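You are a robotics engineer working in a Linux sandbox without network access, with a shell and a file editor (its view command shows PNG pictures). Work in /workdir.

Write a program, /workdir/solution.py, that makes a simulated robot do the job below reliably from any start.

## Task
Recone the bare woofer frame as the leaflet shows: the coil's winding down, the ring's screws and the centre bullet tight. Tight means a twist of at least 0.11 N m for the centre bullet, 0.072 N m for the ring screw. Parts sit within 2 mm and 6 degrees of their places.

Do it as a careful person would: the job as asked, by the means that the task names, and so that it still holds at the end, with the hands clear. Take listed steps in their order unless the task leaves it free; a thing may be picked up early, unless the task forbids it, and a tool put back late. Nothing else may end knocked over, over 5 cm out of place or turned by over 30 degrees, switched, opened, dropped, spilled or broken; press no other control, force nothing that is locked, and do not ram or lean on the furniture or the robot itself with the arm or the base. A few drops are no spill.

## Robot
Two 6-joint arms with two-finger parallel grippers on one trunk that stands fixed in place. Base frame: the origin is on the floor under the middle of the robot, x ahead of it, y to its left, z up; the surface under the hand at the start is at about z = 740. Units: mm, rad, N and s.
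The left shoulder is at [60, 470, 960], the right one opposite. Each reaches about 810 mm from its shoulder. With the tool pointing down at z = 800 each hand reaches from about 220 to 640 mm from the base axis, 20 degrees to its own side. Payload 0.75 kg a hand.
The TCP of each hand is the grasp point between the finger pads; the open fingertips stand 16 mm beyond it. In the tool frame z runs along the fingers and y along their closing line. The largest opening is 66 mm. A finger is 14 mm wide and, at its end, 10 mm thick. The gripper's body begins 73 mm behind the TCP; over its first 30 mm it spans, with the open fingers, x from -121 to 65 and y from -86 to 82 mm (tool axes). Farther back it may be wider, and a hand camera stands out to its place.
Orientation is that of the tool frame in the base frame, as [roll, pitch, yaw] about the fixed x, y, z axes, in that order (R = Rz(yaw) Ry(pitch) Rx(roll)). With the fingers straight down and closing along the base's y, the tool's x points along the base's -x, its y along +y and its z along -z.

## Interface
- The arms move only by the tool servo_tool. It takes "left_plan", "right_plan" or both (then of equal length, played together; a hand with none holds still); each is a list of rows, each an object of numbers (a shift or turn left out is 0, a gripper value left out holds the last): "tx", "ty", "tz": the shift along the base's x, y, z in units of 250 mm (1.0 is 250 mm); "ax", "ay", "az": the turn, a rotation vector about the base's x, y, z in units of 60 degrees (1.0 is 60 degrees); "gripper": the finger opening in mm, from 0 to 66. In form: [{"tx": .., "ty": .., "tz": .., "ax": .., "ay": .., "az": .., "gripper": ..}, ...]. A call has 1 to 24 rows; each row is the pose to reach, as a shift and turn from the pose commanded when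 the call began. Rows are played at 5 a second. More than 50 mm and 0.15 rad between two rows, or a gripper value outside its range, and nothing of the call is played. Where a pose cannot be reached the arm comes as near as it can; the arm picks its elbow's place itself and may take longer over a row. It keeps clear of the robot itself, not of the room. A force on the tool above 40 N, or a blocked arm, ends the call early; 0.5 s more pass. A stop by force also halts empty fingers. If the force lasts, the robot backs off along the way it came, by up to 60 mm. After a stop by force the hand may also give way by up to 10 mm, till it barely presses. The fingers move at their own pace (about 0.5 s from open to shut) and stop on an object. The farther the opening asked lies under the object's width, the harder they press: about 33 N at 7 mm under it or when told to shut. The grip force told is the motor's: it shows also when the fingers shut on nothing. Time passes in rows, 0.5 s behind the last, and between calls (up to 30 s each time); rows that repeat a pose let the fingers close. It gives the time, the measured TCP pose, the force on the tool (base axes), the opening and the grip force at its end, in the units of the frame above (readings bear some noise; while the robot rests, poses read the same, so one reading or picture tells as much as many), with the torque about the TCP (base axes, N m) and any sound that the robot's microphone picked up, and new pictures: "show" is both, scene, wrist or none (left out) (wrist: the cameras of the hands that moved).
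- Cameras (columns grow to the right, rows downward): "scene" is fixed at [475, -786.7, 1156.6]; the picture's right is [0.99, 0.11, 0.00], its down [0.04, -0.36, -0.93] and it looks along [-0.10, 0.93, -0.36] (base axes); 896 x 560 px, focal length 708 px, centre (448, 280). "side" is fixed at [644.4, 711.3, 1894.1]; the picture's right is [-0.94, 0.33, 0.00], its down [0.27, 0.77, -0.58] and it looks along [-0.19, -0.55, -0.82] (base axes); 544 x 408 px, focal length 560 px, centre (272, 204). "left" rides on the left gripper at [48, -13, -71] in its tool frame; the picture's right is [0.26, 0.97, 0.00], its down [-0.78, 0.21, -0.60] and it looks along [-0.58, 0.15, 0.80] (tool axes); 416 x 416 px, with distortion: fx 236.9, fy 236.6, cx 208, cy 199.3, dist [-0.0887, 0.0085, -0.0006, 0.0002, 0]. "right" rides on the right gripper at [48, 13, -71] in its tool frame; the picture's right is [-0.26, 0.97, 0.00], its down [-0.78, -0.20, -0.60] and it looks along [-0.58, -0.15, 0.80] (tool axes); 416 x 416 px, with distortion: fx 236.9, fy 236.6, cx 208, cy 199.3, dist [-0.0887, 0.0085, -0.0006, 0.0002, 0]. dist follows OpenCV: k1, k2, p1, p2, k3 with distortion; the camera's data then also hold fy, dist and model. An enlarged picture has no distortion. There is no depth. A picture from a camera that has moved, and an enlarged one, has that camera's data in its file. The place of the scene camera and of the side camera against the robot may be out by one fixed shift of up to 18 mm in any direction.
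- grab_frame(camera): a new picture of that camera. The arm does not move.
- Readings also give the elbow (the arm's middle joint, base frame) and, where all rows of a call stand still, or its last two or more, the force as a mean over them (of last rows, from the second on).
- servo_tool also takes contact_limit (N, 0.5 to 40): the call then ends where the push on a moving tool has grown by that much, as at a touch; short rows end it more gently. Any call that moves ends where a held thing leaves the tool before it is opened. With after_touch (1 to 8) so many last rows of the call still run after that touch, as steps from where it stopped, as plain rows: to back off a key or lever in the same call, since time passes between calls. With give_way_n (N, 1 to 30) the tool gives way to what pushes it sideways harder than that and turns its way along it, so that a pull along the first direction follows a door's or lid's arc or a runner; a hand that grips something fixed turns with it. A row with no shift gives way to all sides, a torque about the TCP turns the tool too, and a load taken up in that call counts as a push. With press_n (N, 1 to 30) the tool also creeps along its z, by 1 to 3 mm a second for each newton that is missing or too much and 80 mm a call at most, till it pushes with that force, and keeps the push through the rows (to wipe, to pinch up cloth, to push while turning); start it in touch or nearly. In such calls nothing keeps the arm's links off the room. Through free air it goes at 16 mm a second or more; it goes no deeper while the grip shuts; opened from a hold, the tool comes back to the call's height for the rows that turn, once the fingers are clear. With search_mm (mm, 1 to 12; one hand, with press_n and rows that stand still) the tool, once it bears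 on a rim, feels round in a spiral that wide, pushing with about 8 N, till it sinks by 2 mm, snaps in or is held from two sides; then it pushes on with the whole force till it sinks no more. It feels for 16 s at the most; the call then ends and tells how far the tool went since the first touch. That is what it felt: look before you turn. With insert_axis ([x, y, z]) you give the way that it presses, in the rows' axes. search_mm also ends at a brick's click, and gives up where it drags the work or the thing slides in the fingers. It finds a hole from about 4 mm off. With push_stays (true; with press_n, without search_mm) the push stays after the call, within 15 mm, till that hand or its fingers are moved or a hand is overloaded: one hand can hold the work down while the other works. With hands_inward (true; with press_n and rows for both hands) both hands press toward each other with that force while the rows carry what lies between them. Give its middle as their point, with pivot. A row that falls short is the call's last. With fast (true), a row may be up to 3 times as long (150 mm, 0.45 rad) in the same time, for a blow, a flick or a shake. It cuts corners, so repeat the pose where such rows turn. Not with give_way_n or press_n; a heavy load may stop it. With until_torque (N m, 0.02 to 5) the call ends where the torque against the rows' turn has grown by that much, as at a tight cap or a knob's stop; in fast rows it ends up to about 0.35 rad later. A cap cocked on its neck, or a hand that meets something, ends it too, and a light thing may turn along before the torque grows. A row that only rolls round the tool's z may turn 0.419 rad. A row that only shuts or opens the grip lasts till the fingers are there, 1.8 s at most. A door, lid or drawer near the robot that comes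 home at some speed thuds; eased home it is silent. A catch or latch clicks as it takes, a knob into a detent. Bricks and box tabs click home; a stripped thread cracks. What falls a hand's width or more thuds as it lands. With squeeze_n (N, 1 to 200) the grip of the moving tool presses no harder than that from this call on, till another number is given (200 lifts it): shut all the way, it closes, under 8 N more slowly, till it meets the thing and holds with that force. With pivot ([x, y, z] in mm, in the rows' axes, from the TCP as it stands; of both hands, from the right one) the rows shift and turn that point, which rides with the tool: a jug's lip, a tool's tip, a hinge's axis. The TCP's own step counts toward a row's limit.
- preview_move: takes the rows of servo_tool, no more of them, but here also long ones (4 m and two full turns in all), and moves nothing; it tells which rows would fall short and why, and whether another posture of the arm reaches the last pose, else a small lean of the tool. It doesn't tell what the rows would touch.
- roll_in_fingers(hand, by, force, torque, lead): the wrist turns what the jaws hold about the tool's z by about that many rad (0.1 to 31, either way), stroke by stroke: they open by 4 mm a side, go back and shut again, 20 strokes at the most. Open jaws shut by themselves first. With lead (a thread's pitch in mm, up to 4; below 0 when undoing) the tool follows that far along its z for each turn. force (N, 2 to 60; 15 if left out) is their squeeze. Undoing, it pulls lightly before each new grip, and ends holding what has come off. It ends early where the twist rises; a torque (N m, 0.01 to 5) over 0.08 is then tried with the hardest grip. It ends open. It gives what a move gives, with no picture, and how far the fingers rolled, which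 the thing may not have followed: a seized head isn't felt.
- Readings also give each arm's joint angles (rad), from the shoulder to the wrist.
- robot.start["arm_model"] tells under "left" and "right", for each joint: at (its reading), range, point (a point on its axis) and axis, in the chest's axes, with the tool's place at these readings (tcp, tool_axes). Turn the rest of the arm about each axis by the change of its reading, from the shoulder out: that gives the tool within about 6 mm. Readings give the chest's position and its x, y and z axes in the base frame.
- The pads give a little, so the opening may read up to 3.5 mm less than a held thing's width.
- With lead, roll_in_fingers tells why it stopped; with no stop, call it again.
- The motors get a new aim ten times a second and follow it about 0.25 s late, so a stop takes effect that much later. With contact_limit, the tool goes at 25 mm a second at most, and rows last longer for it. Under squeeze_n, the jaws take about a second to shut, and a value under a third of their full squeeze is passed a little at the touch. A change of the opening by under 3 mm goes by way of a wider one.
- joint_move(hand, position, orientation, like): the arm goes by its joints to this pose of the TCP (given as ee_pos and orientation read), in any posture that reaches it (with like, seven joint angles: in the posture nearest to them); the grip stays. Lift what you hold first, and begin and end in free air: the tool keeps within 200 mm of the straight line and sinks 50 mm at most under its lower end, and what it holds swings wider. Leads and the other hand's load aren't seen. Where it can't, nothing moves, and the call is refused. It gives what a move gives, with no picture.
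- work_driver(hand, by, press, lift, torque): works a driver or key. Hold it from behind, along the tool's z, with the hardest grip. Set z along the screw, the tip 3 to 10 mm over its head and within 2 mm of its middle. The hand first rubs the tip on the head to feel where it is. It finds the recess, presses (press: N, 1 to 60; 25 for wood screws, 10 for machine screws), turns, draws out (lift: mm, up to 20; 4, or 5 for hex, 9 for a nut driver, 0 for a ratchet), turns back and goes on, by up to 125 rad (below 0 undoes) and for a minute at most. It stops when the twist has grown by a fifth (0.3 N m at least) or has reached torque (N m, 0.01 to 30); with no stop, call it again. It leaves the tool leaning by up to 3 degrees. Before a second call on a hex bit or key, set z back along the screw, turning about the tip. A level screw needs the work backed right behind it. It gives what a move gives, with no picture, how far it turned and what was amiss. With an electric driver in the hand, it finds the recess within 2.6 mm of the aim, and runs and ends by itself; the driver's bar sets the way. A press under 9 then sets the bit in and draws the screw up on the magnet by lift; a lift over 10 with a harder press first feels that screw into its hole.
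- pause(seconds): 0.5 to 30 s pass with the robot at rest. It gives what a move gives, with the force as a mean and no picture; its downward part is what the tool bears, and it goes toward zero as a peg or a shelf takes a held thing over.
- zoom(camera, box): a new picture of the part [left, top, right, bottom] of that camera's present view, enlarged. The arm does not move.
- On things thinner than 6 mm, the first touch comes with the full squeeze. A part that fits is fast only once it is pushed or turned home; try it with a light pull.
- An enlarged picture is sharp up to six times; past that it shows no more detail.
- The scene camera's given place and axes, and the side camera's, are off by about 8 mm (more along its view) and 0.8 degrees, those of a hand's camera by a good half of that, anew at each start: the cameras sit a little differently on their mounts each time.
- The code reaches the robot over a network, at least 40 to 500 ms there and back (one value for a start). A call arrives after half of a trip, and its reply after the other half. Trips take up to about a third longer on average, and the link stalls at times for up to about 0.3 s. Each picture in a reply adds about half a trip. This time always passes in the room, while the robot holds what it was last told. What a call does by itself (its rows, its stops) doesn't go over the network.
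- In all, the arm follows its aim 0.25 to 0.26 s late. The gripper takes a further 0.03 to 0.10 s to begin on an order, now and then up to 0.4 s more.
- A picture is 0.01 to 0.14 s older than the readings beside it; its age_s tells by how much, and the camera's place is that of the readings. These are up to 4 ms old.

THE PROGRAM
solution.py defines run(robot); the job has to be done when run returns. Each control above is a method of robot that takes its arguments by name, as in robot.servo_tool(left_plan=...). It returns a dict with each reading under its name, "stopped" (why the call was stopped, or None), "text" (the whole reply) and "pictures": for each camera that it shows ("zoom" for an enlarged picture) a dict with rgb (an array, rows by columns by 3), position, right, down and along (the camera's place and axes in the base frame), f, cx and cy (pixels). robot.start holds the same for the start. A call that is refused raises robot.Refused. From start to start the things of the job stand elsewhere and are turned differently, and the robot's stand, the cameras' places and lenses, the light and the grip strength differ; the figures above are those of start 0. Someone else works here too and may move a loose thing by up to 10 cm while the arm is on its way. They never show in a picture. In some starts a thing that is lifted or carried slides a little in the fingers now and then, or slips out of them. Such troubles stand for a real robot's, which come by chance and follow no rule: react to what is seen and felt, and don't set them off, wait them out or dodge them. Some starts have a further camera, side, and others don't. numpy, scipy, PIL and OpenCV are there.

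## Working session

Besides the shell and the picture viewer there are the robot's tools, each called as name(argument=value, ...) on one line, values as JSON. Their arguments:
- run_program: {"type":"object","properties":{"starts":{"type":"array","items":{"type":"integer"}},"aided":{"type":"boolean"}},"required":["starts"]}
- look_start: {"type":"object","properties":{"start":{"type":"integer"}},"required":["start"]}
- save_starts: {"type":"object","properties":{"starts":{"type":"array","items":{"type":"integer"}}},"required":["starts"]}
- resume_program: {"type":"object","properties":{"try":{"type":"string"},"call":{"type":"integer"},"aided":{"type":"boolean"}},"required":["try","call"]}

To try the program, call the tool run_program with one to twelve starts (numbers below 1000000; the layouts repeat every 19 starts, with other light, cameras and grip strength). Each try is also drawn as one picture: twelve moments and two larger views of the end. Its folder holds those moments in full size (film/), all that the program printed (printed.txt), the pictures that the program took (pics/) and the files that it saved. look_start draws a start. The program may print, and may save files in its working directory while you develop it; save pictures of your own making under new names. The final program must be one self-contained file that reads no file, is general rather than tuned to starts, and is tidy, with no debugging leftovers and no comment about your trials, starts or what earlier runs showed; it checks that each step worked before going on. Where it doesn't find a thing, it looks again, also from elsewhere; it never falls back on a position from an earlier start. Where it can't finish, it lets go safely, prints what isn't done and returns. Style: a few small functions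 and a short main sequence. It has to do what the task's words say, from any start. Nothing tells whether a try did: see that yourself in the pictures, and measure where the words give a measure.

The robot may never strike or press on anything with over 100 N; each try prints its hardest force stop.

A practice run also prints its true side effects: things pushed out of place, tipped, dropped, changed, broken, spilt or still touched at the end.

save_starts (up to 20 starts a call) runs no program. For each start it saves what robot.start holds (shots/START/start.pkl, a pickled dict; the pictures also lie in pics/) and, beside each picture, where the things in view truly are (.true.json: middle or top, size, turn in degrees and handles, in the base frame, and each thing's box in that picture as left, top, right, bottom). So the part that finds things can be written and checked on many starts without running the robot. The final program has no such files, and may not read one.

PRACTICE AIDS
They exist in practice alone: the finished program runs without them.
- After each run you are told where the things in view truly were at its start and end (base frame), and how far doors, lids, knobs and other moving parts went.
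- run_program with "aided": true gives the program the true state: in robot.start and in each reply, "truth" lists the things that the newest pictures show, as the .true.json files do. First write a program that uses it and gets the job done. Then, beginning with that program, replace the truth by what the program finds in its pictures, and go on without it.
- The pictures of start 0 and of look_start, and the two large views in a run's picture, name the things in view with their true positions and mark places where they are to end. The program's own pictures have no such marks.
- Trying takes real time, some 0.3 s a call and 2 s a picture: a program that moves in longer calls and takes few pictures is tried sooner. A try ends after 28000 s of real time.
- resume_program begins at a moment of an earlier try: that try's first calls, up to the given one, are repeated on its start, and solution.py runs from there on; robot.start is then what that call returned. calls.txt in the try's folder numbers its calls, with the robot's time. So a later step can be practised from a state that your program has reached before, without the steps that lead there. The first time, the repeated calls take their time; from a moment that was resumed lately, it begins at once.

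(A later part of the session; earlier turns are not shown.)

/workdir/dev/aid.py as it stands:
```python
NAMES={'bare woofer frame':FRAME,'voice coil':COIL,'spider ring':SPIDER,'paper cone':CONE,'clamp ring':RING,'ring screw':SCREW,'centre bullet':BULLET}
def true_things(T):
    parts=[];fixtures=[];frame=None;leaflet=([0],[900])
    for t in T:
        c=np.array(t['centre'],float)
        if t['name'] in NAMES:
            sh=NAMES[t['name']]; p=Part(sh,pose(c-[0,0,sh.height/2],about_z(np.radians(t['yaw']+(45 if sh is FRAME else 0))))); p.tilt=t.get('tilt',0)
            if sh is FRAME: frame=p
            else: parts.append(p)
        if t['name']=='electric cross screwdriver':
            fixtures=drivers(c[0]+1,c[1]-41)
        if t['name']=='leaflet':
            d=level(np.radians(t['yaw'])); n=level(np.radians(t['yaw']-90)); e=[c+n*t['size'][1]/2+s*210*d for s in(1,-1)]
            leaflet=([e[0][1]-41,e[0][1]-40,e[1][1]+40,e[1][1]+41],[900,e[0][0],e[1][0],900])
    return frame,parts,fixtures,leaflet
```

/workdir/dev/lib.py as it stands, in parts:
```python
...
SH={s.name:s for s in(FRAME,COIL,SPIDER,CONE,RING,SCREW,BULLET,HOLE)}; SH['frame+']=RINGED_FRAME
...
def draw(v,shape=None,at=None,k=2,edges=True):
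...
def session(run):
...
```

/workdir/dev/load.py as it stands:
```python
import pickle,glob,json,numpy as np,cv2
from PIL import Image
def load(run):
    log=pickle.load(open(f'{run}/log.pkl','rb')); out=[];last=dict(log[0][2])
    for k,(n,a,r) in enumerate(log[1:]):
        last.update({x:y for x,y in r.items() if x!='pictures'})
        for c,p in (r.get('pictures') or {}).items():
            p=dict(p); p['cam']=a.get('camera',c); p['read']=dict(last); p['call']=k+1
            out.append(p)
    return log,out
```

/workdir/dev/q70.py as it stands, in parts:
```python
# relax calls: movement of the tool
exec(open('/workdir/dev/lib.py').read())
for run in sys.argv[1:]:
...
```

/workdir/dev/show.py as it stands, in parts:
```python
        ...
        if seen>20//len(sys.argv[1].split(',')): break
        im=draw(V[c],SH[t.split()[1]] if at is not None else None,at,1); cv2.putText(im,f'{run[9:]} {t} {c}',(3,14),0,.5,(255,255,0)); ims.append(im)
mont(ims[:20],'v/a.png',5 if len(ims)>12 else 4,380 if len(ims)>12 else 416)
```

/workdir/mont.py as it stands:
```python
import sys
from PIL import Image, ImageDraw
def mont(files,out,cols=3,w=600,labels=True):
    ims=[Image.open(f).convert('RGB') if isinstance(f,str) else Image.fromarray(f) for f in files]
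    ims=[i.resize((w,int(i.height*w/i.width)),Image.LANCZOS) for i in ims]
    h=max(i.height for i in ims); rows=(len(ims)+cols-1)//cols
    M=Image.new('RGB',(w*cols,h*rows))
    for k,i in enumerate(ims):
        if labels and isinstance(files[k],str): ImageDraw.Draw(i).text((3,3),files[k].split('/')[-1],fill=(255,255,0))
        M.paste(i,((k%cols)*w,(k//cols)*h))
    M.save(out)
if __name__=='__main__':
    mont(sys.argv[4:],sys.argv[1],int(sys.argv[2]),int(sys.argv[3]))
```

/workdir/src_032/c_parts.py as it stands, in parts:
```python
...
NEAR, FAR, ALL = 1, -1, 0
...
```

```bash
cd /workdir && flt(){ grep -v "watch_woofer/s\|\[0. 0. 0.\] \[0. 0. 0.\] 0.0.*XX" | awk '/fit gauge_grip/{if($4==p&&$0~/0\. 0\. 0\.\] 0\.0/)next; p=$4} {print}' | cut -c1-170; }; awk '/^> plan 458/{f=1} f' runs/032_start57/out.txt | grep -v "^      c" | flt | head -150
```

```text
> plan 458 t 630.5 w 974 cpu 49
< plan right screw [ 468.5 -179.   749. ] t0 tilt 0 span 502 place 0
> pick 458 t 630.5 w 981 cpu 54 right screw [ 468.5 -179.   749. ] t0
  fit pick screw [461] [-0.2   0.25  0.  ] [0.  0.  0.6] 0.88 at [ 468.3 -178.7  749. ] true [470.0, -179.0, 749.0] y-28 t0
  fit pick screw [463] [-0.04  0.31  0.  ] [0.  0.  0.1] 0.84 at [ 468.3 -178.4  749. ] true [470.0, -179.0, 749.0] y-28 t0
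    approach pick -0.05
    grip 469 8.0 22.2
    grip 470 8.0 21.8
  fit gauge_grip screw [472] [ 0.06 -0.09 -0.01] [-2.4 -1.8 -0. ] 0.81 at [ 471.2 -176.1  779. ] true [472.0, -177.0, 779.0] y-28 t6
  fit gauge_grip screw [472] [-0.82  0.84  1.28] [-1.9 -1.1 -0. ] 0.74 at [ 470.4 -175.2  777.3] true [472.0, -177.0, 779.0] y-28 t6
  fit gauge_grip screw [472] [-2.21  2.42  0.31] [-3.1 -2.9 -0. ] 0.6 at [ 468.7 -173.5  773.3] true [472.0, -177.0, 779.0] y-28 t6
> insert 473 t 655.2 w 1008 cpu 55 right
  fit watch_woofer frame [476, 477] [-0.03 -0.04  0.  ] [0.  0.  0.2] 0.71 at [358.9 -38.5 779. ] true [361.0, -39.0, 776.0] y-85 t0
  fit gauge_grip screw [478] [-0.44 -0.66 -0.16] [-1.1 -0.2 -0. ] 0.77 at [409.9 -83.1 850.8] true [411.0, -83.0, 851.0] y-118 t5
  fit gauge_grip screw [478] [-0.1   0.57  1.2 ] [0.5 1.3 0.1] 0.72 at [410.5 -82.2 849.1] true [411.0, -83.0, 851.0] y-118 t5
  fit gauge_grip screw [478] [1.24 0.68 0.23] [-3.6  3.1 -0.1] 0.64 at [412.1 -81.4 845.1] true [411.0, -83.0, 851.0] y-118 t5
  fit gauge_grip screw [480] [ 0.51 -0.04  0.14] [-1.2  0.6 -0. ] 0.79 at [410.  -81.5 842.8] true [411.0, -81.0, 843.0] y-118 t5
  fit gauge_grip screw [480] [1.34 0.86 1.28] [-0.8  0.8  0. ] 0.66 at [410.9 -80.6 841. ] true [411.0, -81.0, 843.0] y-118 t5
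  fit gauge_grip screw [480] [2.78 2.08 1.13] [-3.1  2.1 -0. ] 0.63 at [412.6 -79.1 837.8] true [411.0, -81.0, 843.0] y-118 t5
  fit aim_screw hole [481] [ 0.55  0.4  -1.19] [0. 0. 0.] 1.0 at [411.8 -81.4 811.8]
    approach insert -0.97
    approach insert 7.93
  fit watch_woofer frame [491, 492] [-0.5  -0.31  0.  ] [ 0.  0. -0.] 0.66 at [358.9 -38.4 779. ] true [361.0, -39.0, 776.0] y-85 t0
  fit gauge_grip screw [493] [-0.02 -0.14  0.45] [ 0.2 -1.  -0.1] 0.77 at [411.8 -82.8 850.6] true [413.0, -83.0, 851.0] y-117 t5
  fit gauge_grip screw [493] [1.25 1.22 0.18] [-1.6  0.9 -0. ] 0.64 at [413.3 -81.2 847.3] true [413.0, -83.0, 851.0] y-117 t5
  fit gauge_grip screw [495] [-0.26 -0.54 -0.01] [-1.   0.9  0. ] 0.81 at [409.1 -81.1 843.9] true [410.0, -80.0, 844.0] y-117 t6
  fit gauge_grip screw [495] [0.79 0.91 1.23] [0.8 0.3 0. ] 0.73 at [410.1 -79.9 842.1] true [410.0, -80.0, 844.0] y-117 t6
  fit gauge_grip screw [495] [2.3  1.99 0.68] [-2.7  1.9  0. ] 0.64 at [411.8 -78.3 838.5] true [410.0, -80.0, 844.0] y-117 t6
  fit aim_screw hole [496] [ 0.42  0.08 -0.96] [0. 0. 0.] 0.97 at [411.7 -81.6 812. ]
    approach insert 0.32
    approach insert -1.08
  fit gauge_grip screw [508] [-0.43 -0.36  0.41] [-1.   0.1 -0. ] 0.95 at [412.4 -82.3 812.3] true [414.0, -82.0, 813.0] y-116 t0
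  fit gauge_grip screw [508] [0.76 0.98 1.62] [ 0.3 -0.6 -0. ] 0.93 at [413.5 -81.2 810.5] true [414.0, -82.0, 813.0] y-116 t0
  fit gauge_grip screw [508] [1.23 1.45 1.01] [-3.4  3.4  0.1] 0.81 at [414.6 -80.1 806.9] true [414.0, -82.0, 813.0] y-116 t0
> sighted 512 t 695.8 w 1094 cpu 57 right screw
  fit watch_woofer frame [512, 513] [1.23 0.83 0.  ] [ 0.   0.  -0.2] 0.63 at [360.6 -37.5 779. ] true [363.0, -38.0, 776.0] y-83 t0
  fit sighted screw [514, 515] [-0.48 -0.81 -0.22] [-0.   0.6 -0. ] 0.8 at [413.9 -80.  812.8] true [416.0, -80.0, 813.0] y-107 t0
< sighted screw [413.9 -80.  812.8] t1
> plan 516 t 695.8 w 1101 cpu 58
< plan left screw [518.  70. 749.] t0 tilt 16 span 551 place 0
> pick 516 t 695.8 w 1106 cpu 62 left screw [518.  70. 749.] t0
  fit pick screw [522] [ 0.2  -0.14  0.  ] [0.  0.  0.1] 0.89 at [518.2  69.9 749. ] true [520.0, 70.0, 749.0] y-96 t0
  fit pick screw [524] [-0.01  0.03  0.  ] [ 0.  0. -0.] 0.94 at [518.2  69.9 749. ] true [520.0, 70.0, 749.0] y-96 t0
    approach pick 0.31
    grip 530 8.1 22.6
    grip 531 8.1 22.3
  fit gauge_grip screw [533] [ 0.68 -0.23  0.88] [ 3.2 -0.7  0.8] 0.79 at [516.7  68.7 774.9] true [519.0, 69.0, 775.0] y-96 t5
> insert 534 t 731.6 w 1149 cpu 63 left
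  fit watch_woofer frame [536, 537] [ 0.17 -0.43  0.  ] [ 0.   0.  -0.3] 0.55 at [360.7 -37.9 779. ] true [363.0, -38.0, 776.0] y-83 t0
  fit gauge_grip screw [538] [-0.58  0.74 -0.43] [ 1.2 -1.1  0.5] 0.97 at [402.3  19.2 850.2] true [405.0, 19.0, 850.0] y-104 t2
  fit gauge_grip screw [538] [ 0.71 -0.62  1.12] [-0.2 -1.6  0.4] 0.89 at [403.5  18.1 848.8] true [405.0, 19.0, 850.0] y-104 t2
  fit gauge_grip screw [538] [ 2.   -1.56  0.98] [2.5 1.1 0.2] 0.85 at [405.2  16.7 845.6] true [405.0, 19.0, 850.0] y-104 t2
  fit gauge_grip screw [540] [ 0.38 -0.   -0.11] [ 0.  0. -0.] 0.94 at [402.4  14.9 843.6] true [405.0, 15.0, 843.0] y-106 t0
  fit gauge_grip screw [540] [ 0.8  -0.38  2.23] [ 0.2  0.2 -0. ] 0.89 at [402.9  14.5 843. ] true [405.0, 15.0, 843.0] y-106 t0
  fit gauge_grip screw [540] [ 2.74 -2.15  1.68] [ 1.7  1.8 -0.3] 0.82 at [405.   12.5 839.4] true [405.0, 15.0, 843.0] y-106 t0
  fit aim_screw hole [541] [-0.17 -0.6  -1.19] [0. 0. 0.] 1.0 at [402.5  15.  811.8]
    approach insert 0.24
    approach insert -0.45
  fit gauge_grip screw [552] [ 0.14 -0.3   0.25] [ 0.1 -0.   0. ] 0.96 at [401.8  15.9 812.8] true [404.0, 16.0, 813.0] y-106 t0
  fit gauge_grip screw [552] [ 1.4  -1.5   1.96] [-0.9 -1.   0.1] 0.96 at [402.9  14.9 811.5] true [404.0, 16.0, 813.0] y-106 t0
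> sighted 556 t 755.2 w 1200 cpu 65 left screw
  fit watch_woofer frame [556, 557] [0.12 0.72 0.  ] [ 0.   0.  -0.6] 0.6 at [360.7 -37.8 779. ] true [363.0, -38.0, 776.0] y-83 t0
  fit sighted screw [558, 559] [ 0.13 -0.01 -0.25] [0.6 0.4 0. ] 0.75 at [402.4  15.9 812.8] true [404.0, 16.0, 813.0] y-107 t0
< sighted screw [402.4  15.9 812.8] t1
> plan 560 t 755.2 w 1206 cpu 65
< plan right screw [ 465.5 -249.5  749. ] t0 tilt 30 span 416 place 1
> pick 560 t 755.2 w 1210 cpu 69 right screw [ 465.5 -249.5  749. ] t0
  fit pick screw [566] [ 0.85 -0.02  0.  ] [ 0.   0.  -0.2] 0.92 at [ 466.3 -249.5  749. ] true [468.0, -250.0, 749.0] y-104 t0
  fit pick screw [568] [0.07 0.04 0.  ] [ 0.  0. -0.] 0.95 at [ 466.4 -249.5  749. ] true [468.0, -250.0, 749.0] y-104 t0
    approach pick -1.41
    grip 574 7.7 22.7
    grip 575 7.7 22.4
  fit gauge_grip screw [577] [-0.42  0.12 -0.03] [ 1.3 -0.3  0.8] 0.99 at [ 465.8 -249.9  779.2] true [468.0, -250.0, 779.0] y-104 t5
  fit gauge_grip screw [577] [-0.14  0.04  1.59] [ 0.8 -1.1  0.7] 0.97 at [ 466.  -249.9  777.8] true [468.0, -250.0, 779.0] y-104 t5
  fit gauge_grip screw [577] [-0.99  0.67 -1.53] [ 1.8  3.4 -0.1] 0.72 at [ 465.9 -249.4  771.7] true [468.0, -250.0, 779.0] y-104 t5
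  fit gauge_grip screw [577] [ 0.22  0.25 -0.56] [-0.4  0.  -0.2] 0.8 at [ 466.5 -249.5  769.7] true [468.0, -250.0, 779.0] y-104 t5
> insert 578 t 787.1 w 1246 cpu 70 right
  fit watch_woofer frame [581, 582] [0.05 0.12 0.  ] [ 0.  0. -0.] 0.64 at [360.7 -37.7 779. ] true [363.0, -38.0, 776.0] y-83 t0
  fit gauge_grip screw [583] [ 0.25 -0.71  0.07] [-0.3 -0.5  0.3] 0.95 at [319.6 -93.3 858.5] true [322.0, -93.0, 858.0] y-162 t4
  fit gauge_grip screw [583] [ 0.38 -1.03  1.89] [-1.4 -0.7  0.4] 0.97 at [319.7 -93.5 857.3] true [322.0, -93.0, 858.0] y-162 t4
  fit gauge_grip screw [583] [ 0.41 -0.48 -0.54] [-1.   0.1 -0. ] 0.72 at [319.9 -93.  851.9] true [322.0, -93.0, 858.0] y-162 t4
  fit gauge_grip screw [583] [ 0.8   0.56 -0.97] [ 1.6  0.2 -0.1] 0.83 at [320.3 -92.4 848.4] true [322.0, -93.0, 858.0] y-162 t4
  fit gauge_grip screw [585] [ 0.14  0.25 -0.33] [ 0.2 -0.6  0.3] 1.0 at [319.3 -88.4 847.1] true [322.0, -88.0, 847.0] y-162 t3
  fit gauge_grip screw [585] [ 0.2  -0.17  1.7 ] [-1.3 -0.6  0.4] 0.99 at [319.4 -88.5 846.1] true [322.0, -88.0, 847.0] y-162 t3
  fit gauge_grip screw [585] [ 0.26 -0.57  2.56] [-2.8 -0.6  0.4] 0.93 at [319.4 -88.7 844. ] true [322.0, -88.0, 847.0] y-162 t3
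  fit gauge_grip screw [585] [ 0.5   1.41 -1.22] [ 1.6  0.2 -0.1] 0.78 at [319.8 -87.4 837.2] true [322.0, -88.0, 847.0] y-162 t3
  fit aim_screw hole [586] [0. 0. 0.] [0. 0. 0.] 0.0 at [319.1 -91.4 813. ]
    approach insert -1.59
    approach insert 1.3
  fit gauge_grip screw [597] [0.29 0.08 0.1 ] [-0.8 -0.3  0.2] 0.99 at [319.5 -91.4 814.4] true [321.0, -91.0, 814.0] y-162 t2
  fit gauge_grip screw [597] [ 0.32 -0.31  1.99] [-2.2 -0.3  0.2] 0.97 at [319.5 -91.6 813.3] true [321.0, -91.0, 814.0] y-162 t2
  fit gauge_grip screw [597] [ 0.31  0.25 -1.4 ] [ 0.7  0.6 -0.4] 0.77 at [319.6 -91.5 806.9] true [321.0, -91.0, 814.0] y-162 t2
  fit gauge_grip screw [597] [ 0.4   1.35 -0.96] [ 1.3  0.6 -0.4] 0.84 at [319.7 -90.5 804.3] true [321.0, -91.0, 814.0] y-162 t2
> sighted 601 t 814.5 w 1321 cpu 72 right screw
  fit watch_woofer frame [601, 602] [0.43 0.96 0.  ] [ 0.   0.  -0.1] 0.55 at [361.2 -36.7 779. ] true [363.0, -37.0, 776.0] y-83 t0
  fit sighted screw [603, 604] [ 1.95  3.71 -0.34] [-2.3 -3.2 -0. ] 0.59 at [321.  -86.4 812.6] true [322.0, -89.0, 812.0] y-146 t21
> examine 605 t 814.5 w 1328 cpu 73 screw [320. -90. 804.]
  fit recognise/s screw [609, 614, 618] [0. 0. 0.] [0. 0. 0.] 0.0 at [320.2 -87.5 812. ] true [322.0, -89.0, 812.0] y-146 t21
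  fit recognise/s screw [609, 614, 618] [0. 0. 0.] [0. 0. 0.] 0.0 at [319.9 -81.2 816.1] true [322.0, -89.0, 812.0] y-146 t21
  fit recognise/s screw [609, 614, 618] [0. 0. 0.] [0. 0. 0.] 0.0 at [331.2 -81.4 828. ] true [322.0, -89.0, 812.0] y-146 t21
  fit recognise/s screw [609, 614, 618] [0. 0. 0.] [0. 0. 0.] 0.0 at [333.  -84.1 822. ] true [322.0, -89.0, 812.0] y-146 t21
< examine None
< sighted None
> gather 619 t 839.2 w 1355 cpu 75 screw
> examine 635 t 875.3 w 1392 cpu 77 screw [534. 408. 740.]
  fit recognise/s screw [638, 643, 648] [0. 0. 0.] [0. 0. 0.] 0.0 at [543.1 400.6 744.5] true [405.0, 16.0, 813.0] y-107 t0
  fit recognise/s screw [638, 643, 648] [0. 0. 0.] [0. 0. 0.] 0.0 at [544.3 400.3 743.7] true [405.0, 16.0, 813.0] y-107 t0
  fit recognise/s screw [638, 643, 648] [0. 0. 0.] [0. 0. 0.] 0.0 at [546.1 406.7 743.7] true [405.0, 16.0, 813.0] y-107 t0
  fit recognise/s screw [638, 643, 648] [0. 0. 0.] [0. 0. 0.] 0.0 at [547.  405.8 743.7] true [405.0, 16.0, 813.0] y-107 t0
< examine None
> examine 649 t 902.0 w 1424 cpu 82 screw [ 700. -131.  740.]
< examine None
> examine 649 t 902.0 w 1426 cpu 84 screw [242.  79. 740.]
  fit recognise/s screw [653, 657, 661] [0. 0. 0.] [0. 0. 0.] 0.0 at [245.9  66.3 739.9] true [405.0, 16.0, 813.0] y-107 t0
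  fit recognise/s screw [653, 657, 661] [0. 0. 0.] [0. 0. 0.] 0.0 at [246.2  90.1 740.8] true [405.0, 16.0, 813.0] y-107 t0
  fit recognise/s screw [653, 657, 661] [0. 0. 0.] [0. 0. 0.] 0.0 at [239.1  93.8 740.8] true [405.0, 16.0, 813.0] y-107 t0
  fit recognise/s screw [653, 657, 661] [0. 0. 0.] [0. 0. 0.] 0.0 at [239.2  89.6 741. ] true [405.0, 16.0, 813.0] y-107 t0
< examine None
> examine 662 t 933.2 w 1469 cpu 91 screw [ 244. -347.  740.]
  fit recognise/s screw [669, 675, 680] [0. 0. 0.] [0. 0. 0.] 0.0 at [ 240.5 -347.3  743.1] true [322.0, -89.0, 812.0] y-146 t21
  fit recognise/s screw [669, 675, 680] [0. 0. 0.] [0. 0. 0.] 0.0 at [ 247.1 -344.3  749. ] true [322.0, -89.0, 812.0] y-146 t21
  fit recognise/s screw [669, 675, 680] [0. 0. 0.] [0. 0. 0.] 0.0 at [ 240.7 -347.2  745.1] true [322.0, -89.0, 812.0] y-146 t21
  fit recognise/s screw [669, 675, 680] [0. 0. 0.] [0. 0. 0.] 0.0 at [ 240.6 -361.8  741.1] true [322.0, -89.0, 812.0] y-146 t21
< examine None
> examine 681 t 970.8 w 1512 cpu 97 screw [307.   5. 804.]
  fit recognise/s screw [688, 692, 698] [0. 0. 0.] [0. 0. 0.] 0.0 at [317.3  -8.5 813. ] true [322.0, -89.0, 812.0] y-146 t21
  fit recognise/s screw [688, 692, 698] [0. 0. 0.] [0. 0. 0.] 0.0 at [319.1  -8.5 817. ] true [322.0, -89.0, 812.0] y-146 t21
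  fit recognise/s screw [688, 692, 698] [0. 0. 0.] [0. 0. 0.] 0.0 at [307.4  -8.5 828. ] true [322.0, -89.0, 812.0] y-146 t21
  fit recognise/s screw [688, 692, 698] [0. 0. 0.] [0. 0. 0.] 0.0 at [311.2  -4.  821.4] true [322.0, -89.0, 812.0] y-146 t21
< examine None
> examine 699 t 1012.1 w 1549 cpu 100 screw [320. -90. 804.]
  fit recognise/s screw [704, 709, 713] [0. 0. 0.] [0. 0. 0.] 0.0 at [320.3 -87.5 812.2] true [322.0, -89.0, 812.0] y-146 t21
  fit recognise/s screw [704, 709, 713] [0. 0. 0.] [0. 0. 0.] 0.0 at [318.6 -83.6 816. ] true [322.0, -89.0, 812.0] y-146 t21
  fit recognise/s screw [704, 709, 713] [0. 0. 0.] [0. 0. 0.] 0.0 at [314.9 -74.5 823.3] true [322.0, -89.0, 812.0] y-146 t21
  fit recognise/s screw [704, 709, 713] [0. 0. 0.] [0. 0. 0.] 0.0 at [322.2 -86.8 828. ] true [322.0, -89.0, 812.0] y-146 t21
< examine None
> plan 714 t 1042.6 w 1581 cpu 102
< plan right screw [470.  -54.5 749. ] t0 tilt 32 span 566 place 0
> pick 714 t 1042.6 w 1583 cpu 104 right screw [470.  -54.5 749. ] t0
  fit pick screw [718] [0.01 0.7  0.  ] [ 0.   0.  -0.3] 0.89 at [470.  -53.8 749. ] true [472.0, -54.0, 749.0] y24 t0
  fit pick screw [720] [0.03 0.4  0.  ] [ 0.   0.  -0.1] 0.95 at [470.  -53.4 749. ] true [472.0, -54.0, 749.0] y24 t0
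    approach pick 0.29
    grip 727 7.8 23.6
    grip 728 7.8 22.8
  fit gauge_grip screw [730] [0.04 1.98 1.79] [0.  1.5 0.8] 0.86 at [469.  -52.7 774.1] true [472.0, -55.0, 775.0] y24 t3
> insert 731 t 1071.8 w 1614 cpu 105 right
  fit watch_woofer frame [734, 735] [0.03 0.08 0.  ] [0.  0.  0.7] 0.59 at [361.2 -36.6 779. ] true [363.0, -37.0, 776.0] y-83 t0
  fit gauge_grip screw [736] [-1.84 -1.11 -1.83] [-0.7  1.4  0.5] 0.92 at [304.1   3.3 852.2] true [306.0, 3.0, 852.0] y-34 t1
  fit gauge_grip screw [736] [-0.8   0.34  0.45] [0.1 0.7 0.4] 0.89 at [305.    4.6 851.5] true [306.0, 3.0, 852.0] y-34 t1
  fit gauge_grip screw [736] [0.39 2.01 2.65] [ 1.2 -0.1  0.3] 0.8 at [306.1   6.1 850.7] true [306.0, 3.0, 852.0] y-34 t1
```

```bash
cd /workdir && cat > dev/flt.sh <<'E'
#!/bin/bash
# flt.sh run from to : condensed out.txt between two call numbers
awk -v a=$2 -v b=$3 '/^> /{if($3+0>=a)f=1; if($3+0>b)exit} f' runs/$1/out.txt | grep -v "watch_woofer/s" | awk '/fit gauge_grip|fit recognise/{k=$4 $5; if(k==p&&($0~/0\. 0\. 0\.\] 0\.0/||!ALL))next; p=k} {print}' ALL=$4 | cut -c1-170
E
chmod +x dev/flt.sh; grep -n "^> plan\|^< plan\|^< sighted\|TROUBLE" runs/032_start60/out.txt | cut -c1-140 | sed -n 12,40p
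```

```text
226:< sighted ring [397.4 -38.2 809.3] t0
227:> plan 301 t 456.9 w 607 cpu 39
228:< plan left screw [333.5 119.5 749. ] t0 tilt 0 span 451 place 2
278:< sighted screw [342.8   3.1 813. ] t1
279:> plan 347 t 517.6 w 712 cpu 45
280:< plan right screw [ 432.5 -308.   749. ] t0 tilt 0 span 403 place 0
283:< TROUBLE pick the screw is not as it was
291:> plan 392 t 614.5 w 819 cpu 55
292:< plan left screw [567.5 130.  749. ] t0 tilt 16 span 557 place 1
340:< sighted screw [439.4  15.1 813. ] t0
341:> plan 436 t 674.1 w 914 cpu 59
342:< plan left screw [506.   80.5 749. ] t0 tilt 32 span 501 place 0
394:< sighted screw [451.  -79.9 812.6] t0
395:> plan 482 t 725.7 w 1014 cpu 63
396:< plan right screw [ 442.3 -301.8  743.6] t80 tilt 35 span 460 place 0
535:< sighted None
```

```bash
cd /workdir && dev/flt.sh 032_start60 347 391; dev/flt.sh 032_start60 482 680 | head -150
```

```text
> plan 347 t 517.6 w 712 cpu 45
< plan right screw [ 432.5 -308.   749. ] t0 tilt 0 span 403 place 0
> pick 347 t 517.6 w 714 cpu 48 right screw [ 432.5 -308.   749. ] t0
  fit pick screw [353] [0. 0. 0.] [0. 0. 0.] 0.0 at [ 432.5 -308.   749. ] true [443.0, -297.0, 743.0] y-167 t80
< TROUBLE pick the screw is not as it was
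> gather 357 t 544.3 w 738 cpu 48 screw
> examine 375 t 582.0 w 778 cpu 50 screw [ 442. -299.  740.]
  fit recognise/s screw [381, 386, 391] [ 0.27 -0.   -0.18] [0.4 0.3 0.6] 0.75 at [ 442.3 -301.8  743.6] true [443.0, -297.0, 743.0] y-167 t80
< examine screw [ 442.3 -301.8  743.6] t80
> plan 482 t 725.7 w 1014 cpu 63
< plan right screw [ 442.3 -301.8  743.6] t80 tilt 35 span 460 place 0
> pick 482 t 725.7 w 1023 cpu 71 right screw [ 442.3 -301.8  743.6] t80
  fit pick screw [489] [ 0.12 -0.07  0.  ] [0.  0.  0.3] 0.9 at [ 442.4 -301.9  743.6] true [443.0, -297.0, 743.0] y-167 t80
  fit pick screw [491] [-0.35  0.36  0.  ] [-0. -0. -0.] 0.92 at [ 442.  -301.5  743.6] true [443.0, -297.0, 743.0] y-167 t80
      c 492 4.9 [-4.3 10.7 11. ] 0.5 [2. 5. 4.] 16
      c 493 4.0 [-4.7  7.5  6.3] 0.3 [-3. -2.  6.] 17
      c 494 3.6 [-2.   5.   5.4] 0.2 [3. 5. 4.] 16
      c 495 3.8 [-1.3  3.   3.1] 0.0 [3. 5. 3.] 13
      c 496 4.5 [0.4 0.2 0.7] 0.2 [3. 5. 4.] 16
    approach pick 0.51
    grip 497 8.0 22.4
    grip 498 8.0 23.3
  fit gauge_grip screw [500] [ 0.32  0.07 -0.29] [ 1.3  1.  -0.5] 0.76 at [ 446.2 -298.5  774.6] true [445.0, -295.0, 775.0] y-167 t79
  fit gauge_grip screw [500] [0. 0. 0.] [0. 0. 0.] 0.0 at [ 445.8 -298.6  768.6] true [445.0, -295.0, 775.0] y-167 t79
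> insert 501 t 767.0 w 1064 cpu 72 right
  fit watch_woofer frame [504, 505] [-0.23 -0.31  0.  ] [0.  0.  0.1] 0.6 at [397.9 -38.7 779. ] true [396.0, -33.0, 776.0] y98 t0
  fit gauge_grip screw [506] [-0.52 -0.26  0.19] [-0.2 -1.4  0.1] 0.83 at [355.6 -94.3 858.9] true [354.0, -93.0, 859.0] y-46 t17
  fit gauge_grip screw [506] [-1.01 -0.54  1.77] [-0.4  0.2  0.2] 0.82 at [355.4 -94.5 857.5] true [354.0, -93.0, 859.0] y-46 t17
  fit gauge_grip screw [506] [0. 0. 0.] [0. 0. 0.] 0.0 at [356.3 -94.1 852.7] true [354.0, -93.0, 859.0] y-46 t17
  fit gauge_grip screw [508] [-0.08  0.01  0.1 ] [-0.6  0.4  0.3] 0.84 at [355.3 -93.2 845. ] true [354.0, -92.0, 845.0] y-45 t18
  fit gauge_grip screw [508] [-0.65 -0.23  1.64] [-0.7  2.1  0.3] 0.83 at [355.  -93.5 843.5] true [354.0, -92.0, 845.0] y-45 t18
  fit gauge_grip screw [508] [0. 0. 0.] [0. 0. 0.] 0.0 at [355.4 -93.3 838.9] true [354.0, -92.0, 845.0] y-45 t18
  fit gauge_grip screw [508] [ 0.08 -1.22 -0.17] [ 0.9  0.4 -0.5] 0.77 at [355.5 -94.7 835.7] true [354.0, -92.0, 845.0] y-45 t18
  fit aim_screw hole [509] [0. 0. 0.] [0. 0. 0.] 0.0 at [356.1 -92.3 813. ]
      c 510 4.4 [ 1.4  1.1 16.3] 0.5 [8. 8. 3.] 6
      c 511 4.1 [ 1.1  1.2 13.1] 0.3 [3. 3. 4.] 11
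      c 512 4.4 [ 0.9  1.1 11.1] 0.4 [5. 6. 4.] 11
      c 513 3.7 [0.8 0.9 8.9] 0.4 [4. 6. 5.] 16
      c 514 4.5 [-0.6 -0.2  2.6] 0.1 [6. 6. 5.] 13
      c 515 2.6 [-0.8 -0.4 -0.6] 0.2 [-2. -0.  5.] 17
    approach insert -0.58
      c 516 2.5 [-0.9 -0.2  8.7] 0.2 [ 0. -0.  6.] 23
      c 517 2.9 [-0.9 -0.   8.5] 0.3 [-9. -9.  8.] 33
    approach insert 8.43
  fit watch_woofer frame [520, 521] [ 0.13 -0.04  0.  ] [0.  0.  1.1] 0.58 at [398.  -38.7 779. ] true [396.0, -33.0, 776.0] y98 t0
  fit gauge_grip screw [522] [ 0.18 -0.01  0.39] [-0.8  1.1  0.4] 0.83 at [356.  -93.  852.5] true [355.0, -91.0, 853.0] y-47 t17
  fit gauge_grip screw [522] [-0.18 -0.3   1.59] [-0.8  2.   0.4] 0.82 at [355.8 -93.3 850.7] true [355.0, -91.0, 853.0] y-47 t17
  fit gauge_grip screw [522] [ 0.01 -0.79 -0.81] [ 0.5 -0.4 -0.3] 0.65 at [355.6 -94.  845.3] true [355.0, -91.0, 853.0] y-47 t17
  fit gauge_grip screw [522] [-0.17 -1.57 -0.25] [ 0.3 -0.  -0.2] 0.74 at [355.5 -94.8 842.8] true [355.0, -91.0, 853.0] y-47 t17
  fit gauge_grip screw [524] [-0.28 -0.37 -0.39] [-0.2 -0.2  0.1] 0.86 at [353.6 -94.8 837.3] true [353.0, -93.0, 837.0] y-47 t16
  fit gauge_grip screw [524] [-0.6  -0.59  1.31] [-0.3  0.8  0.2] 0.83 at [353.4 -95.  836. ] true [353.0, -93.0, 837.0] y-47 t16
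  fit gauge_grip screw [524] [-0.38 -0.9   1.69] [-0.3 -0.   0.2] 0.75 at [353.5 -95.3 833.4] true [353.0, -93.0, 837.0] y-47 t16
  fit gauge_grip screw [524] [-0.03 -1.46 -0.35] [ 0.7 -2.7 -0.4] 0.72 at [353.4 -96.  828.4] true [353.0, -93.0, 837.0] y-47 t16
  fit aim_screw hole [525] [0. 0. 0.] [0. 0. 0.] 0.0 at [356.3 -92.4 813. ]
      c 526 4.8 [-1.9 -2.1 13.6] 0.5 [-17. -18.   2.] 20
      c 527 4.5 [ 0.1 -0.4 10.2] 0.4 [-12. -12.   3.] 16
      c 528 3.4 [1.6 1.5 7.2] 0.5 [-0. -0.  4.] 15
      c 529 3.6 [1.8 1.2 5.4] 0.7 [4. 5. 5.] 16
      c 530 2.8 [ 0.2 -0.3 -0.3] 0.4 [6. 6. 4.] 12
    approach insert -0.25
      c 531 2.5 [-0.9 -0.6  8.9] 0.3 [-16. -15.   3.] 24
      c 532 3.0 [-1.1 -0.4  8.7] 0.4 [-16. -15.   6.] 36
    approach insert 8.7
  fit watch_woofer frame [535, 536] [-0.9  -0.12  0.  ] [ 0.   0.  -0.1] 0.59 at [397.1 -38.9 779. ] true [396.0, -33.0, 776.0] y98 t0
  fit gauge_grip screw [537] [ 0.4  -0.01  0.15] [-0.9 -0.6  0.5] 0.84 at [354.6 -93.1 848.5] true [354.0, -91.0, 849.0] y-47 t16
  fit gauge_grip screw [537] [-0.38 -0.11  1.64] [-0.6  1.8  0.3] 0.81 at [354.2 -93.3 847. ] true [354.0, -91.0, 849.0] y-47 t16
  fit gauge_grip screw [537] [ 0.56 -0.54 -1.17] [ 0.7 -0.2 -0.4] 0.7 at [354.8 -93.9 841.2] true [354.0, -91.0, 849.0] y-47 t16
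  fit gauge_grip screw [537] [-0.39 -1.27 -0.13] [-0.2 -0.   0.1] 0.73 at [353.9 -94.5 839.3] true [354.0, -91.0, 849.0] y-47 t16
  fit gauge_grip screw [539] [-0.15 -0.39 -0.55] [-0.3 -1.2  0.2] 0.9 at [355.6 -94.3 841.6] true [354.0, -92.0, 842.0] y-48 t15
  fit gauge_grip screw [539] [-0.62 -0.64  1.17] [-0.7  0.3  0.4] 0.9 at [355.3 -94.5 840.3] true [354.0, -92.0, 842.0] y-48 t15
  fit gauge_grip screw [539] [-0.98 -0.66  2.02] [-0.2  1.3  0.1] 0.77 at [355.1 -94.6 838.2] true [354.0, -92.0, 842.0] y-48 t15
  fit gauge_grip screw [539] [-0.37 -1.26 -0.54] [ 0.6  0.4 -0.3] 0.73 at [355.6 -95.3 832.6] true [354.0, -92.0, 842.0] y-48 t15
  fit aim_screw hole [540] [0. 0. 0.] [0. 0. 0.] 0.0 at [355.3 -92.5 813. ]
      c 541 4.7 [-2.6 -3.3 11.7] 1.1 [-15. -15.   2.] 15
      c 542 3.9 [-2.4 -1.4  7.7] 0.8 [-18. -16.   1.] 13
      c 543 3.9 [ 0.1 -0.1  3.3] 0.5 [-8. -6.  4.] 16
      c 544 3.3 [0.6 0.6 1.5] 0.5 [-11. -10.   3.] 17
      c 545 1.5 [ 0.7  1.1 -1. ] 0.3 [-11.  -9.   2.] 16
    approach insert -1.02
      c 546 3.0 [1.4 1.3 8.3] 0.4 [5. 4. 6.] 20
      c 547 2.8 [1.3 1.2 8. ] 0.5 [5. 4. 8.] 26
    approach insert 7.99
  fit watch_woofer frame [550, 551] [0.14 0.11 0.  ] [0. 0. 1.] 0.59 at [397.2 -38.8 779. ] true [396.0, -33.0, 776.0] y98 t0
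  fit gauge_grip screw [552] [-0.14 -0.18  0.32] [-0.8  0.9  0.5] 0.9 at [355.5 -94.1 849.2] true [354.0, -92.0, 849.0] y-48 t14
  fit gauge_grip screw [552] [-0.7  -0.35  1.88] [-0.7  2.5  0.5] 0.92 at [355.2 -94.3 847.7] true [354.0, -92.0, 849.0] y-48 t14
  fit gauge_grip screw [552] [ 0.59 -0.85 -1.32] [ 0.3 -1.1 -0.2] 0.77 at [355.9 -95.  841.5] true [354.0, -92.0, 849.0] y-48 t14
  fit gauge_grip screw [552] [-0.91 -1.27  0.06] [-0.2  0.6  0.1] 0.76 at [354.7 -95.3 839.9] true [354.0, -92.0, 849.0] y-48 t14
  fit gauge_grip screw [554] [ 0.04 -0.18 -0.13] [-0.4  0.2  0.3] 0.9 at [353.5 -94.5 838.9] true [352.0, -92.0, 839.0] y-49 t14
  fit gauge_grip screw [554] [-0.56 -0.34  1.6 ] [-0.5  2.   0.4] 0.87 at [353.2 -94.7 837.6] true [352.0, -92.0, 839.0] y-49 t14
  fit gauge_grip screw [554] [0. 0. 0.] [0. 0. 0.] 0.0 at [353.4 -94.4 833. ] true [352.0, -92.0, 839.0] y-49 t14
  fit gauge_grip screw [554] [-0.64 -1.23 -0.31] [-0.1  0.1  0. ] 0.78 at [352.8 -95.6 829.7] true [352.0, -92.0, 839.0] y-49 t14
  fit aim_screw hole [555] [0. 0. 0.] [0. 0. 0.] 0.0 at [355.5 -92.4 813. ]
      c 556 3.9 [-0.9 -1.  13.7] 0.8 [9. 7. 2.] -1
      c 557 4.6 [ 0.3  0.2 12.7] 0.5 [4. 3. 5.] 14
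      c 558 4.2 [1.2 1.  9. ] 0.5 [5. 4. 5.] 16
      c 559 4.5 [-1.1  1.3  3.6] 0.1 [5. 5. 5.] 14
      c 560 3.7 [-1.3  0.6 -0.2] 0.0 [-2. -2.  4.] 14
    approach insert -0.24
      c 561 2.6 [-0.   0.4  8.3] 0.2 [1. 2. 7.] 24
      c 562 2.8 [0.2 0.7 8. ] 0.5 [2. 3. 9.] 32
      c 563 2.7 [0.3 0.8 7.9] 0.6 [ 3.  2. 11.] 40
    approach insert 7.87
  fit watch_woofer frame [566, 567] [-0.1  -0.05  0.  ] [0. 0. 0.] 0.58 at [397.1 -38.8 779. ] true [396.0, -33.0, 776.0] y98 t0
  fit gauge_grip screw [568] [-0.04 -0.01  0.09] [-1.2  0.4  0.7] 0.93 at [354.4 -92.5 852.9] true [353.0, -90.0, 853.0] y-49 t13
  fit gauge_grip screw [568] [-0.11 -0.1   1.6 ] [-1.   0.5  0.6] 0.93 at [354.3 -92.6 851.4] true [353.0, -90.0, 853.0] y-49 t13
  fit gauge_grip screw [568] [-0.31 -0.54 -0.89] [ 0.2 -0.5 -0.1] 0.65 at [354.  -93.2 845.9] true [353.0, -90.0, 853.0] y-49 t13
  fit gauge_grip screw [568] [-0.37 -0.71 -0.06] [-0.5 -0.8  0.2] 0.78 at [353.9 -93.3 843.7] true [353.0, -90.0, 853.0] y-49 t13
  fit gauge_grip screw [570] [ 0.13 -0.41 -0.17] [-0.3 -0.6  0.1] 0.93 at [354.3 -93.3 844.6] true [353.0, -91.0, 845.0] y-50 t12
  fit gauge_grip screw [570] [-0.23 -0.52  1.46] [-0.4  0.5  0.3] 0.92 at [354.1 -93.4 843.3] true [353.0, -91.0, 845.0] y-50 t12
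  fit gauge_grip screw [570] [0. 0. 0.] [0. 0. 0.] 0.0 at [354.2 -93.  838.8] true [353.0, -91.0, 845.0] y-50 t12
  fit gauge_grip screw [570] [-0.57 -1.13 -0.37] [-0. -0.  0.] 0.81 at [353.6 -94.1 835.4] true [353.0, -91.0, 845.0] y-50 t12
  fit aim_screw hole [571] [0. 0. 0.] [0. 0. 0.] 0.0 at [355.4 -92.5 813. ]
      c 572 4.4 [-2.1 -1.7 16.1] 0.5 [-7. -6.  2.] 11
      c 573 4.0 [-2.4 -1.9 11. ] 0.7 [-14. -12.   2.] 14
      c 574 3.7 [-1.  -0.7  7. ] 0.7 [-17. -15.   3.] 19
      c 575 3.5 [2.1 2.4 5.8] 0.6 [4. 4. 5.] 14
      c 576 3.0 [0.3 0.5 1.4] 0.5 [7. 7. 4.] 8
      c 577 1.4 [0.8 0.8 0.8] 0.5 [5. 6. 4.] 10
      c 578 0.8 [0.7 0.7 0.5] 0.6 [-1.  0.  3.] 15
    approach insert 0.53
      c 579 2.7 [0.5 0.2 9.4] 0.6 [3. 4. 4.] 12
      c 580 2.5 [0.1 0.1 5.8] 0.4 [-8. -6.  3.] 16
      c 581 2.9 [0.2 0.3 4.3] 0.4 [5. 5. 6.] 18
      c 582 2.4 [-0.2  0.1  1.6] 0.3 [-12. -11.   5.] 27
      c 583 2.3 [-0.3 -0.   1.5] 0.2 [-15. -15.   8.] 40
      c 584 2.2 [-0.2 -0.   1.4] 0.2 [-14. -14.  10.] 48
    approach insert 1.37
  fit gauge_grip screw [585] [ 0.24 -0.    0.03] [-0.6 -0.3  0.3] 0.94 at [355.4 -91.1 814.4] true [354.0, -88.0, 815.0] y-50 t10
  fit gauge_grip screw [585] [-0.14 -0.12  1.61] [-0.6  0.8  0.4] 0.94 at [355.2 -91.2 813. ] true [354.0, -88.0, 815.0] y-50 t10
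  fit gauge_grip screw [585] [ 0.87 -0.41 -1.57] [-0.1 -1.5 -0.1] 0.76 at [355.9 -91.6 806.8] true [354.0, -88.0, 815.0] y-50 t10
  fit gauge_grip screw [585] [-0.69 -0.59 -0.23] [-0.2  0.5  0.2] 0.81 at [354.6 -91.8 805.1] true [354.0, -88.0, 815.0] y-50 t10
> sighted 589 t 854.9 w 1292 cpu 78 right screw
  fit watch_woofer frame [589, 590] [0.4  0.21 0.  ] [0.  0.  1.1] 0.59 at [397.5 -38.6 779. ] true [396.0, -33.0, 776.0] y98 t0
  fit sighted screw [591, 592] [0. 0. 0.] [0. 0. 0.] 0.0 at [355.9 -92.3 813. ] true [364.0, -80.0, 811.0] y-116 t61
> examine 593 t 854.9 w 1298 cpu 79 screw [356. -92. 804.]
  fit recognise/s screw [596, 601, 605] [0. 0. 0.] [0. 0. 0.] 0.0 at [369.6 -76.2 815.1] true [364.0, -80.0, 811.0] y-116 t61
< examine None
< sighted None
> gather 606 t 883.9 w 1331 cpu 82 screw
> examine 624 t 922.6 w 1369 cpu 83 screw [634. 136. 740.]
  fit recognise/s screw [629, 633, 638] [0. 0. 0.] [0. 0. 0.] 0.0 at [642.4 130.6 742.5] true [437.0, 20.0, 813.0] y54 t0
< examine None
> examine 639 t 956.3 w 1405 cpu 89 screw [356. -92. 804.]
  fit recognise/s screw [645, 648, 654] [0. 0. 0.] [0. 0. 0.] 0.0 at [363.6 -83.9 813.2] true [364.0, -80.0, 811.0] y-116 t61
< examine None
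> gather 655 t 992.8 w 1444 cpu 92 screw
> examine 674 t 1032.2 w 1488 cpu 94 screw [560. 397. 740.]
  fit recognise/s screw [678, 683, 689] [0. 0. 0.] [0. 0. 0.] 0.0 at [567.3 394.3 743.7] true [437.0, 20.0, 813.0] y54 t0
< examine None
```

```bash
cd /workdir && export OMP_NUM_THREADS=1 OPENBLAS_NUM_THREADS=1; cat > dev/sh2.py <<'E'
# sh2.py run:call[,call] ... : montage of views with their best tagged outline
exec(open('/workdir/dev/lib.py').read())
ims=[]
for item in sys.argv[1:]:
    run,calls=item.split(':'); log,arms,F,V,tags=session(run)
    for c in map(int,calls.split(',')):
        T=[t for t in tags if t[1]==c] or [('- - 0',c,None)]; t,_,at=T[0] if T[0][0].startswith('gauge') else max(T,key=lambda t:float(t[0].split()[-1]))
        im=draw(V[c],SH[t.split()[1]] if at is not None else None,at,1,edges=False); cv2.putText(im,f'{run[9:]} {t} {c}',(3,14),0,.5,(255,255,0)); ims.append(im)
mont(ims,'v/a.png',min(4,len(ims)),416)
E
python3 dev/sh2.py 032_start60:491,500,506,509,585,591,596,601 032_start57:586,603,609,614
```

```text
(no output)
```

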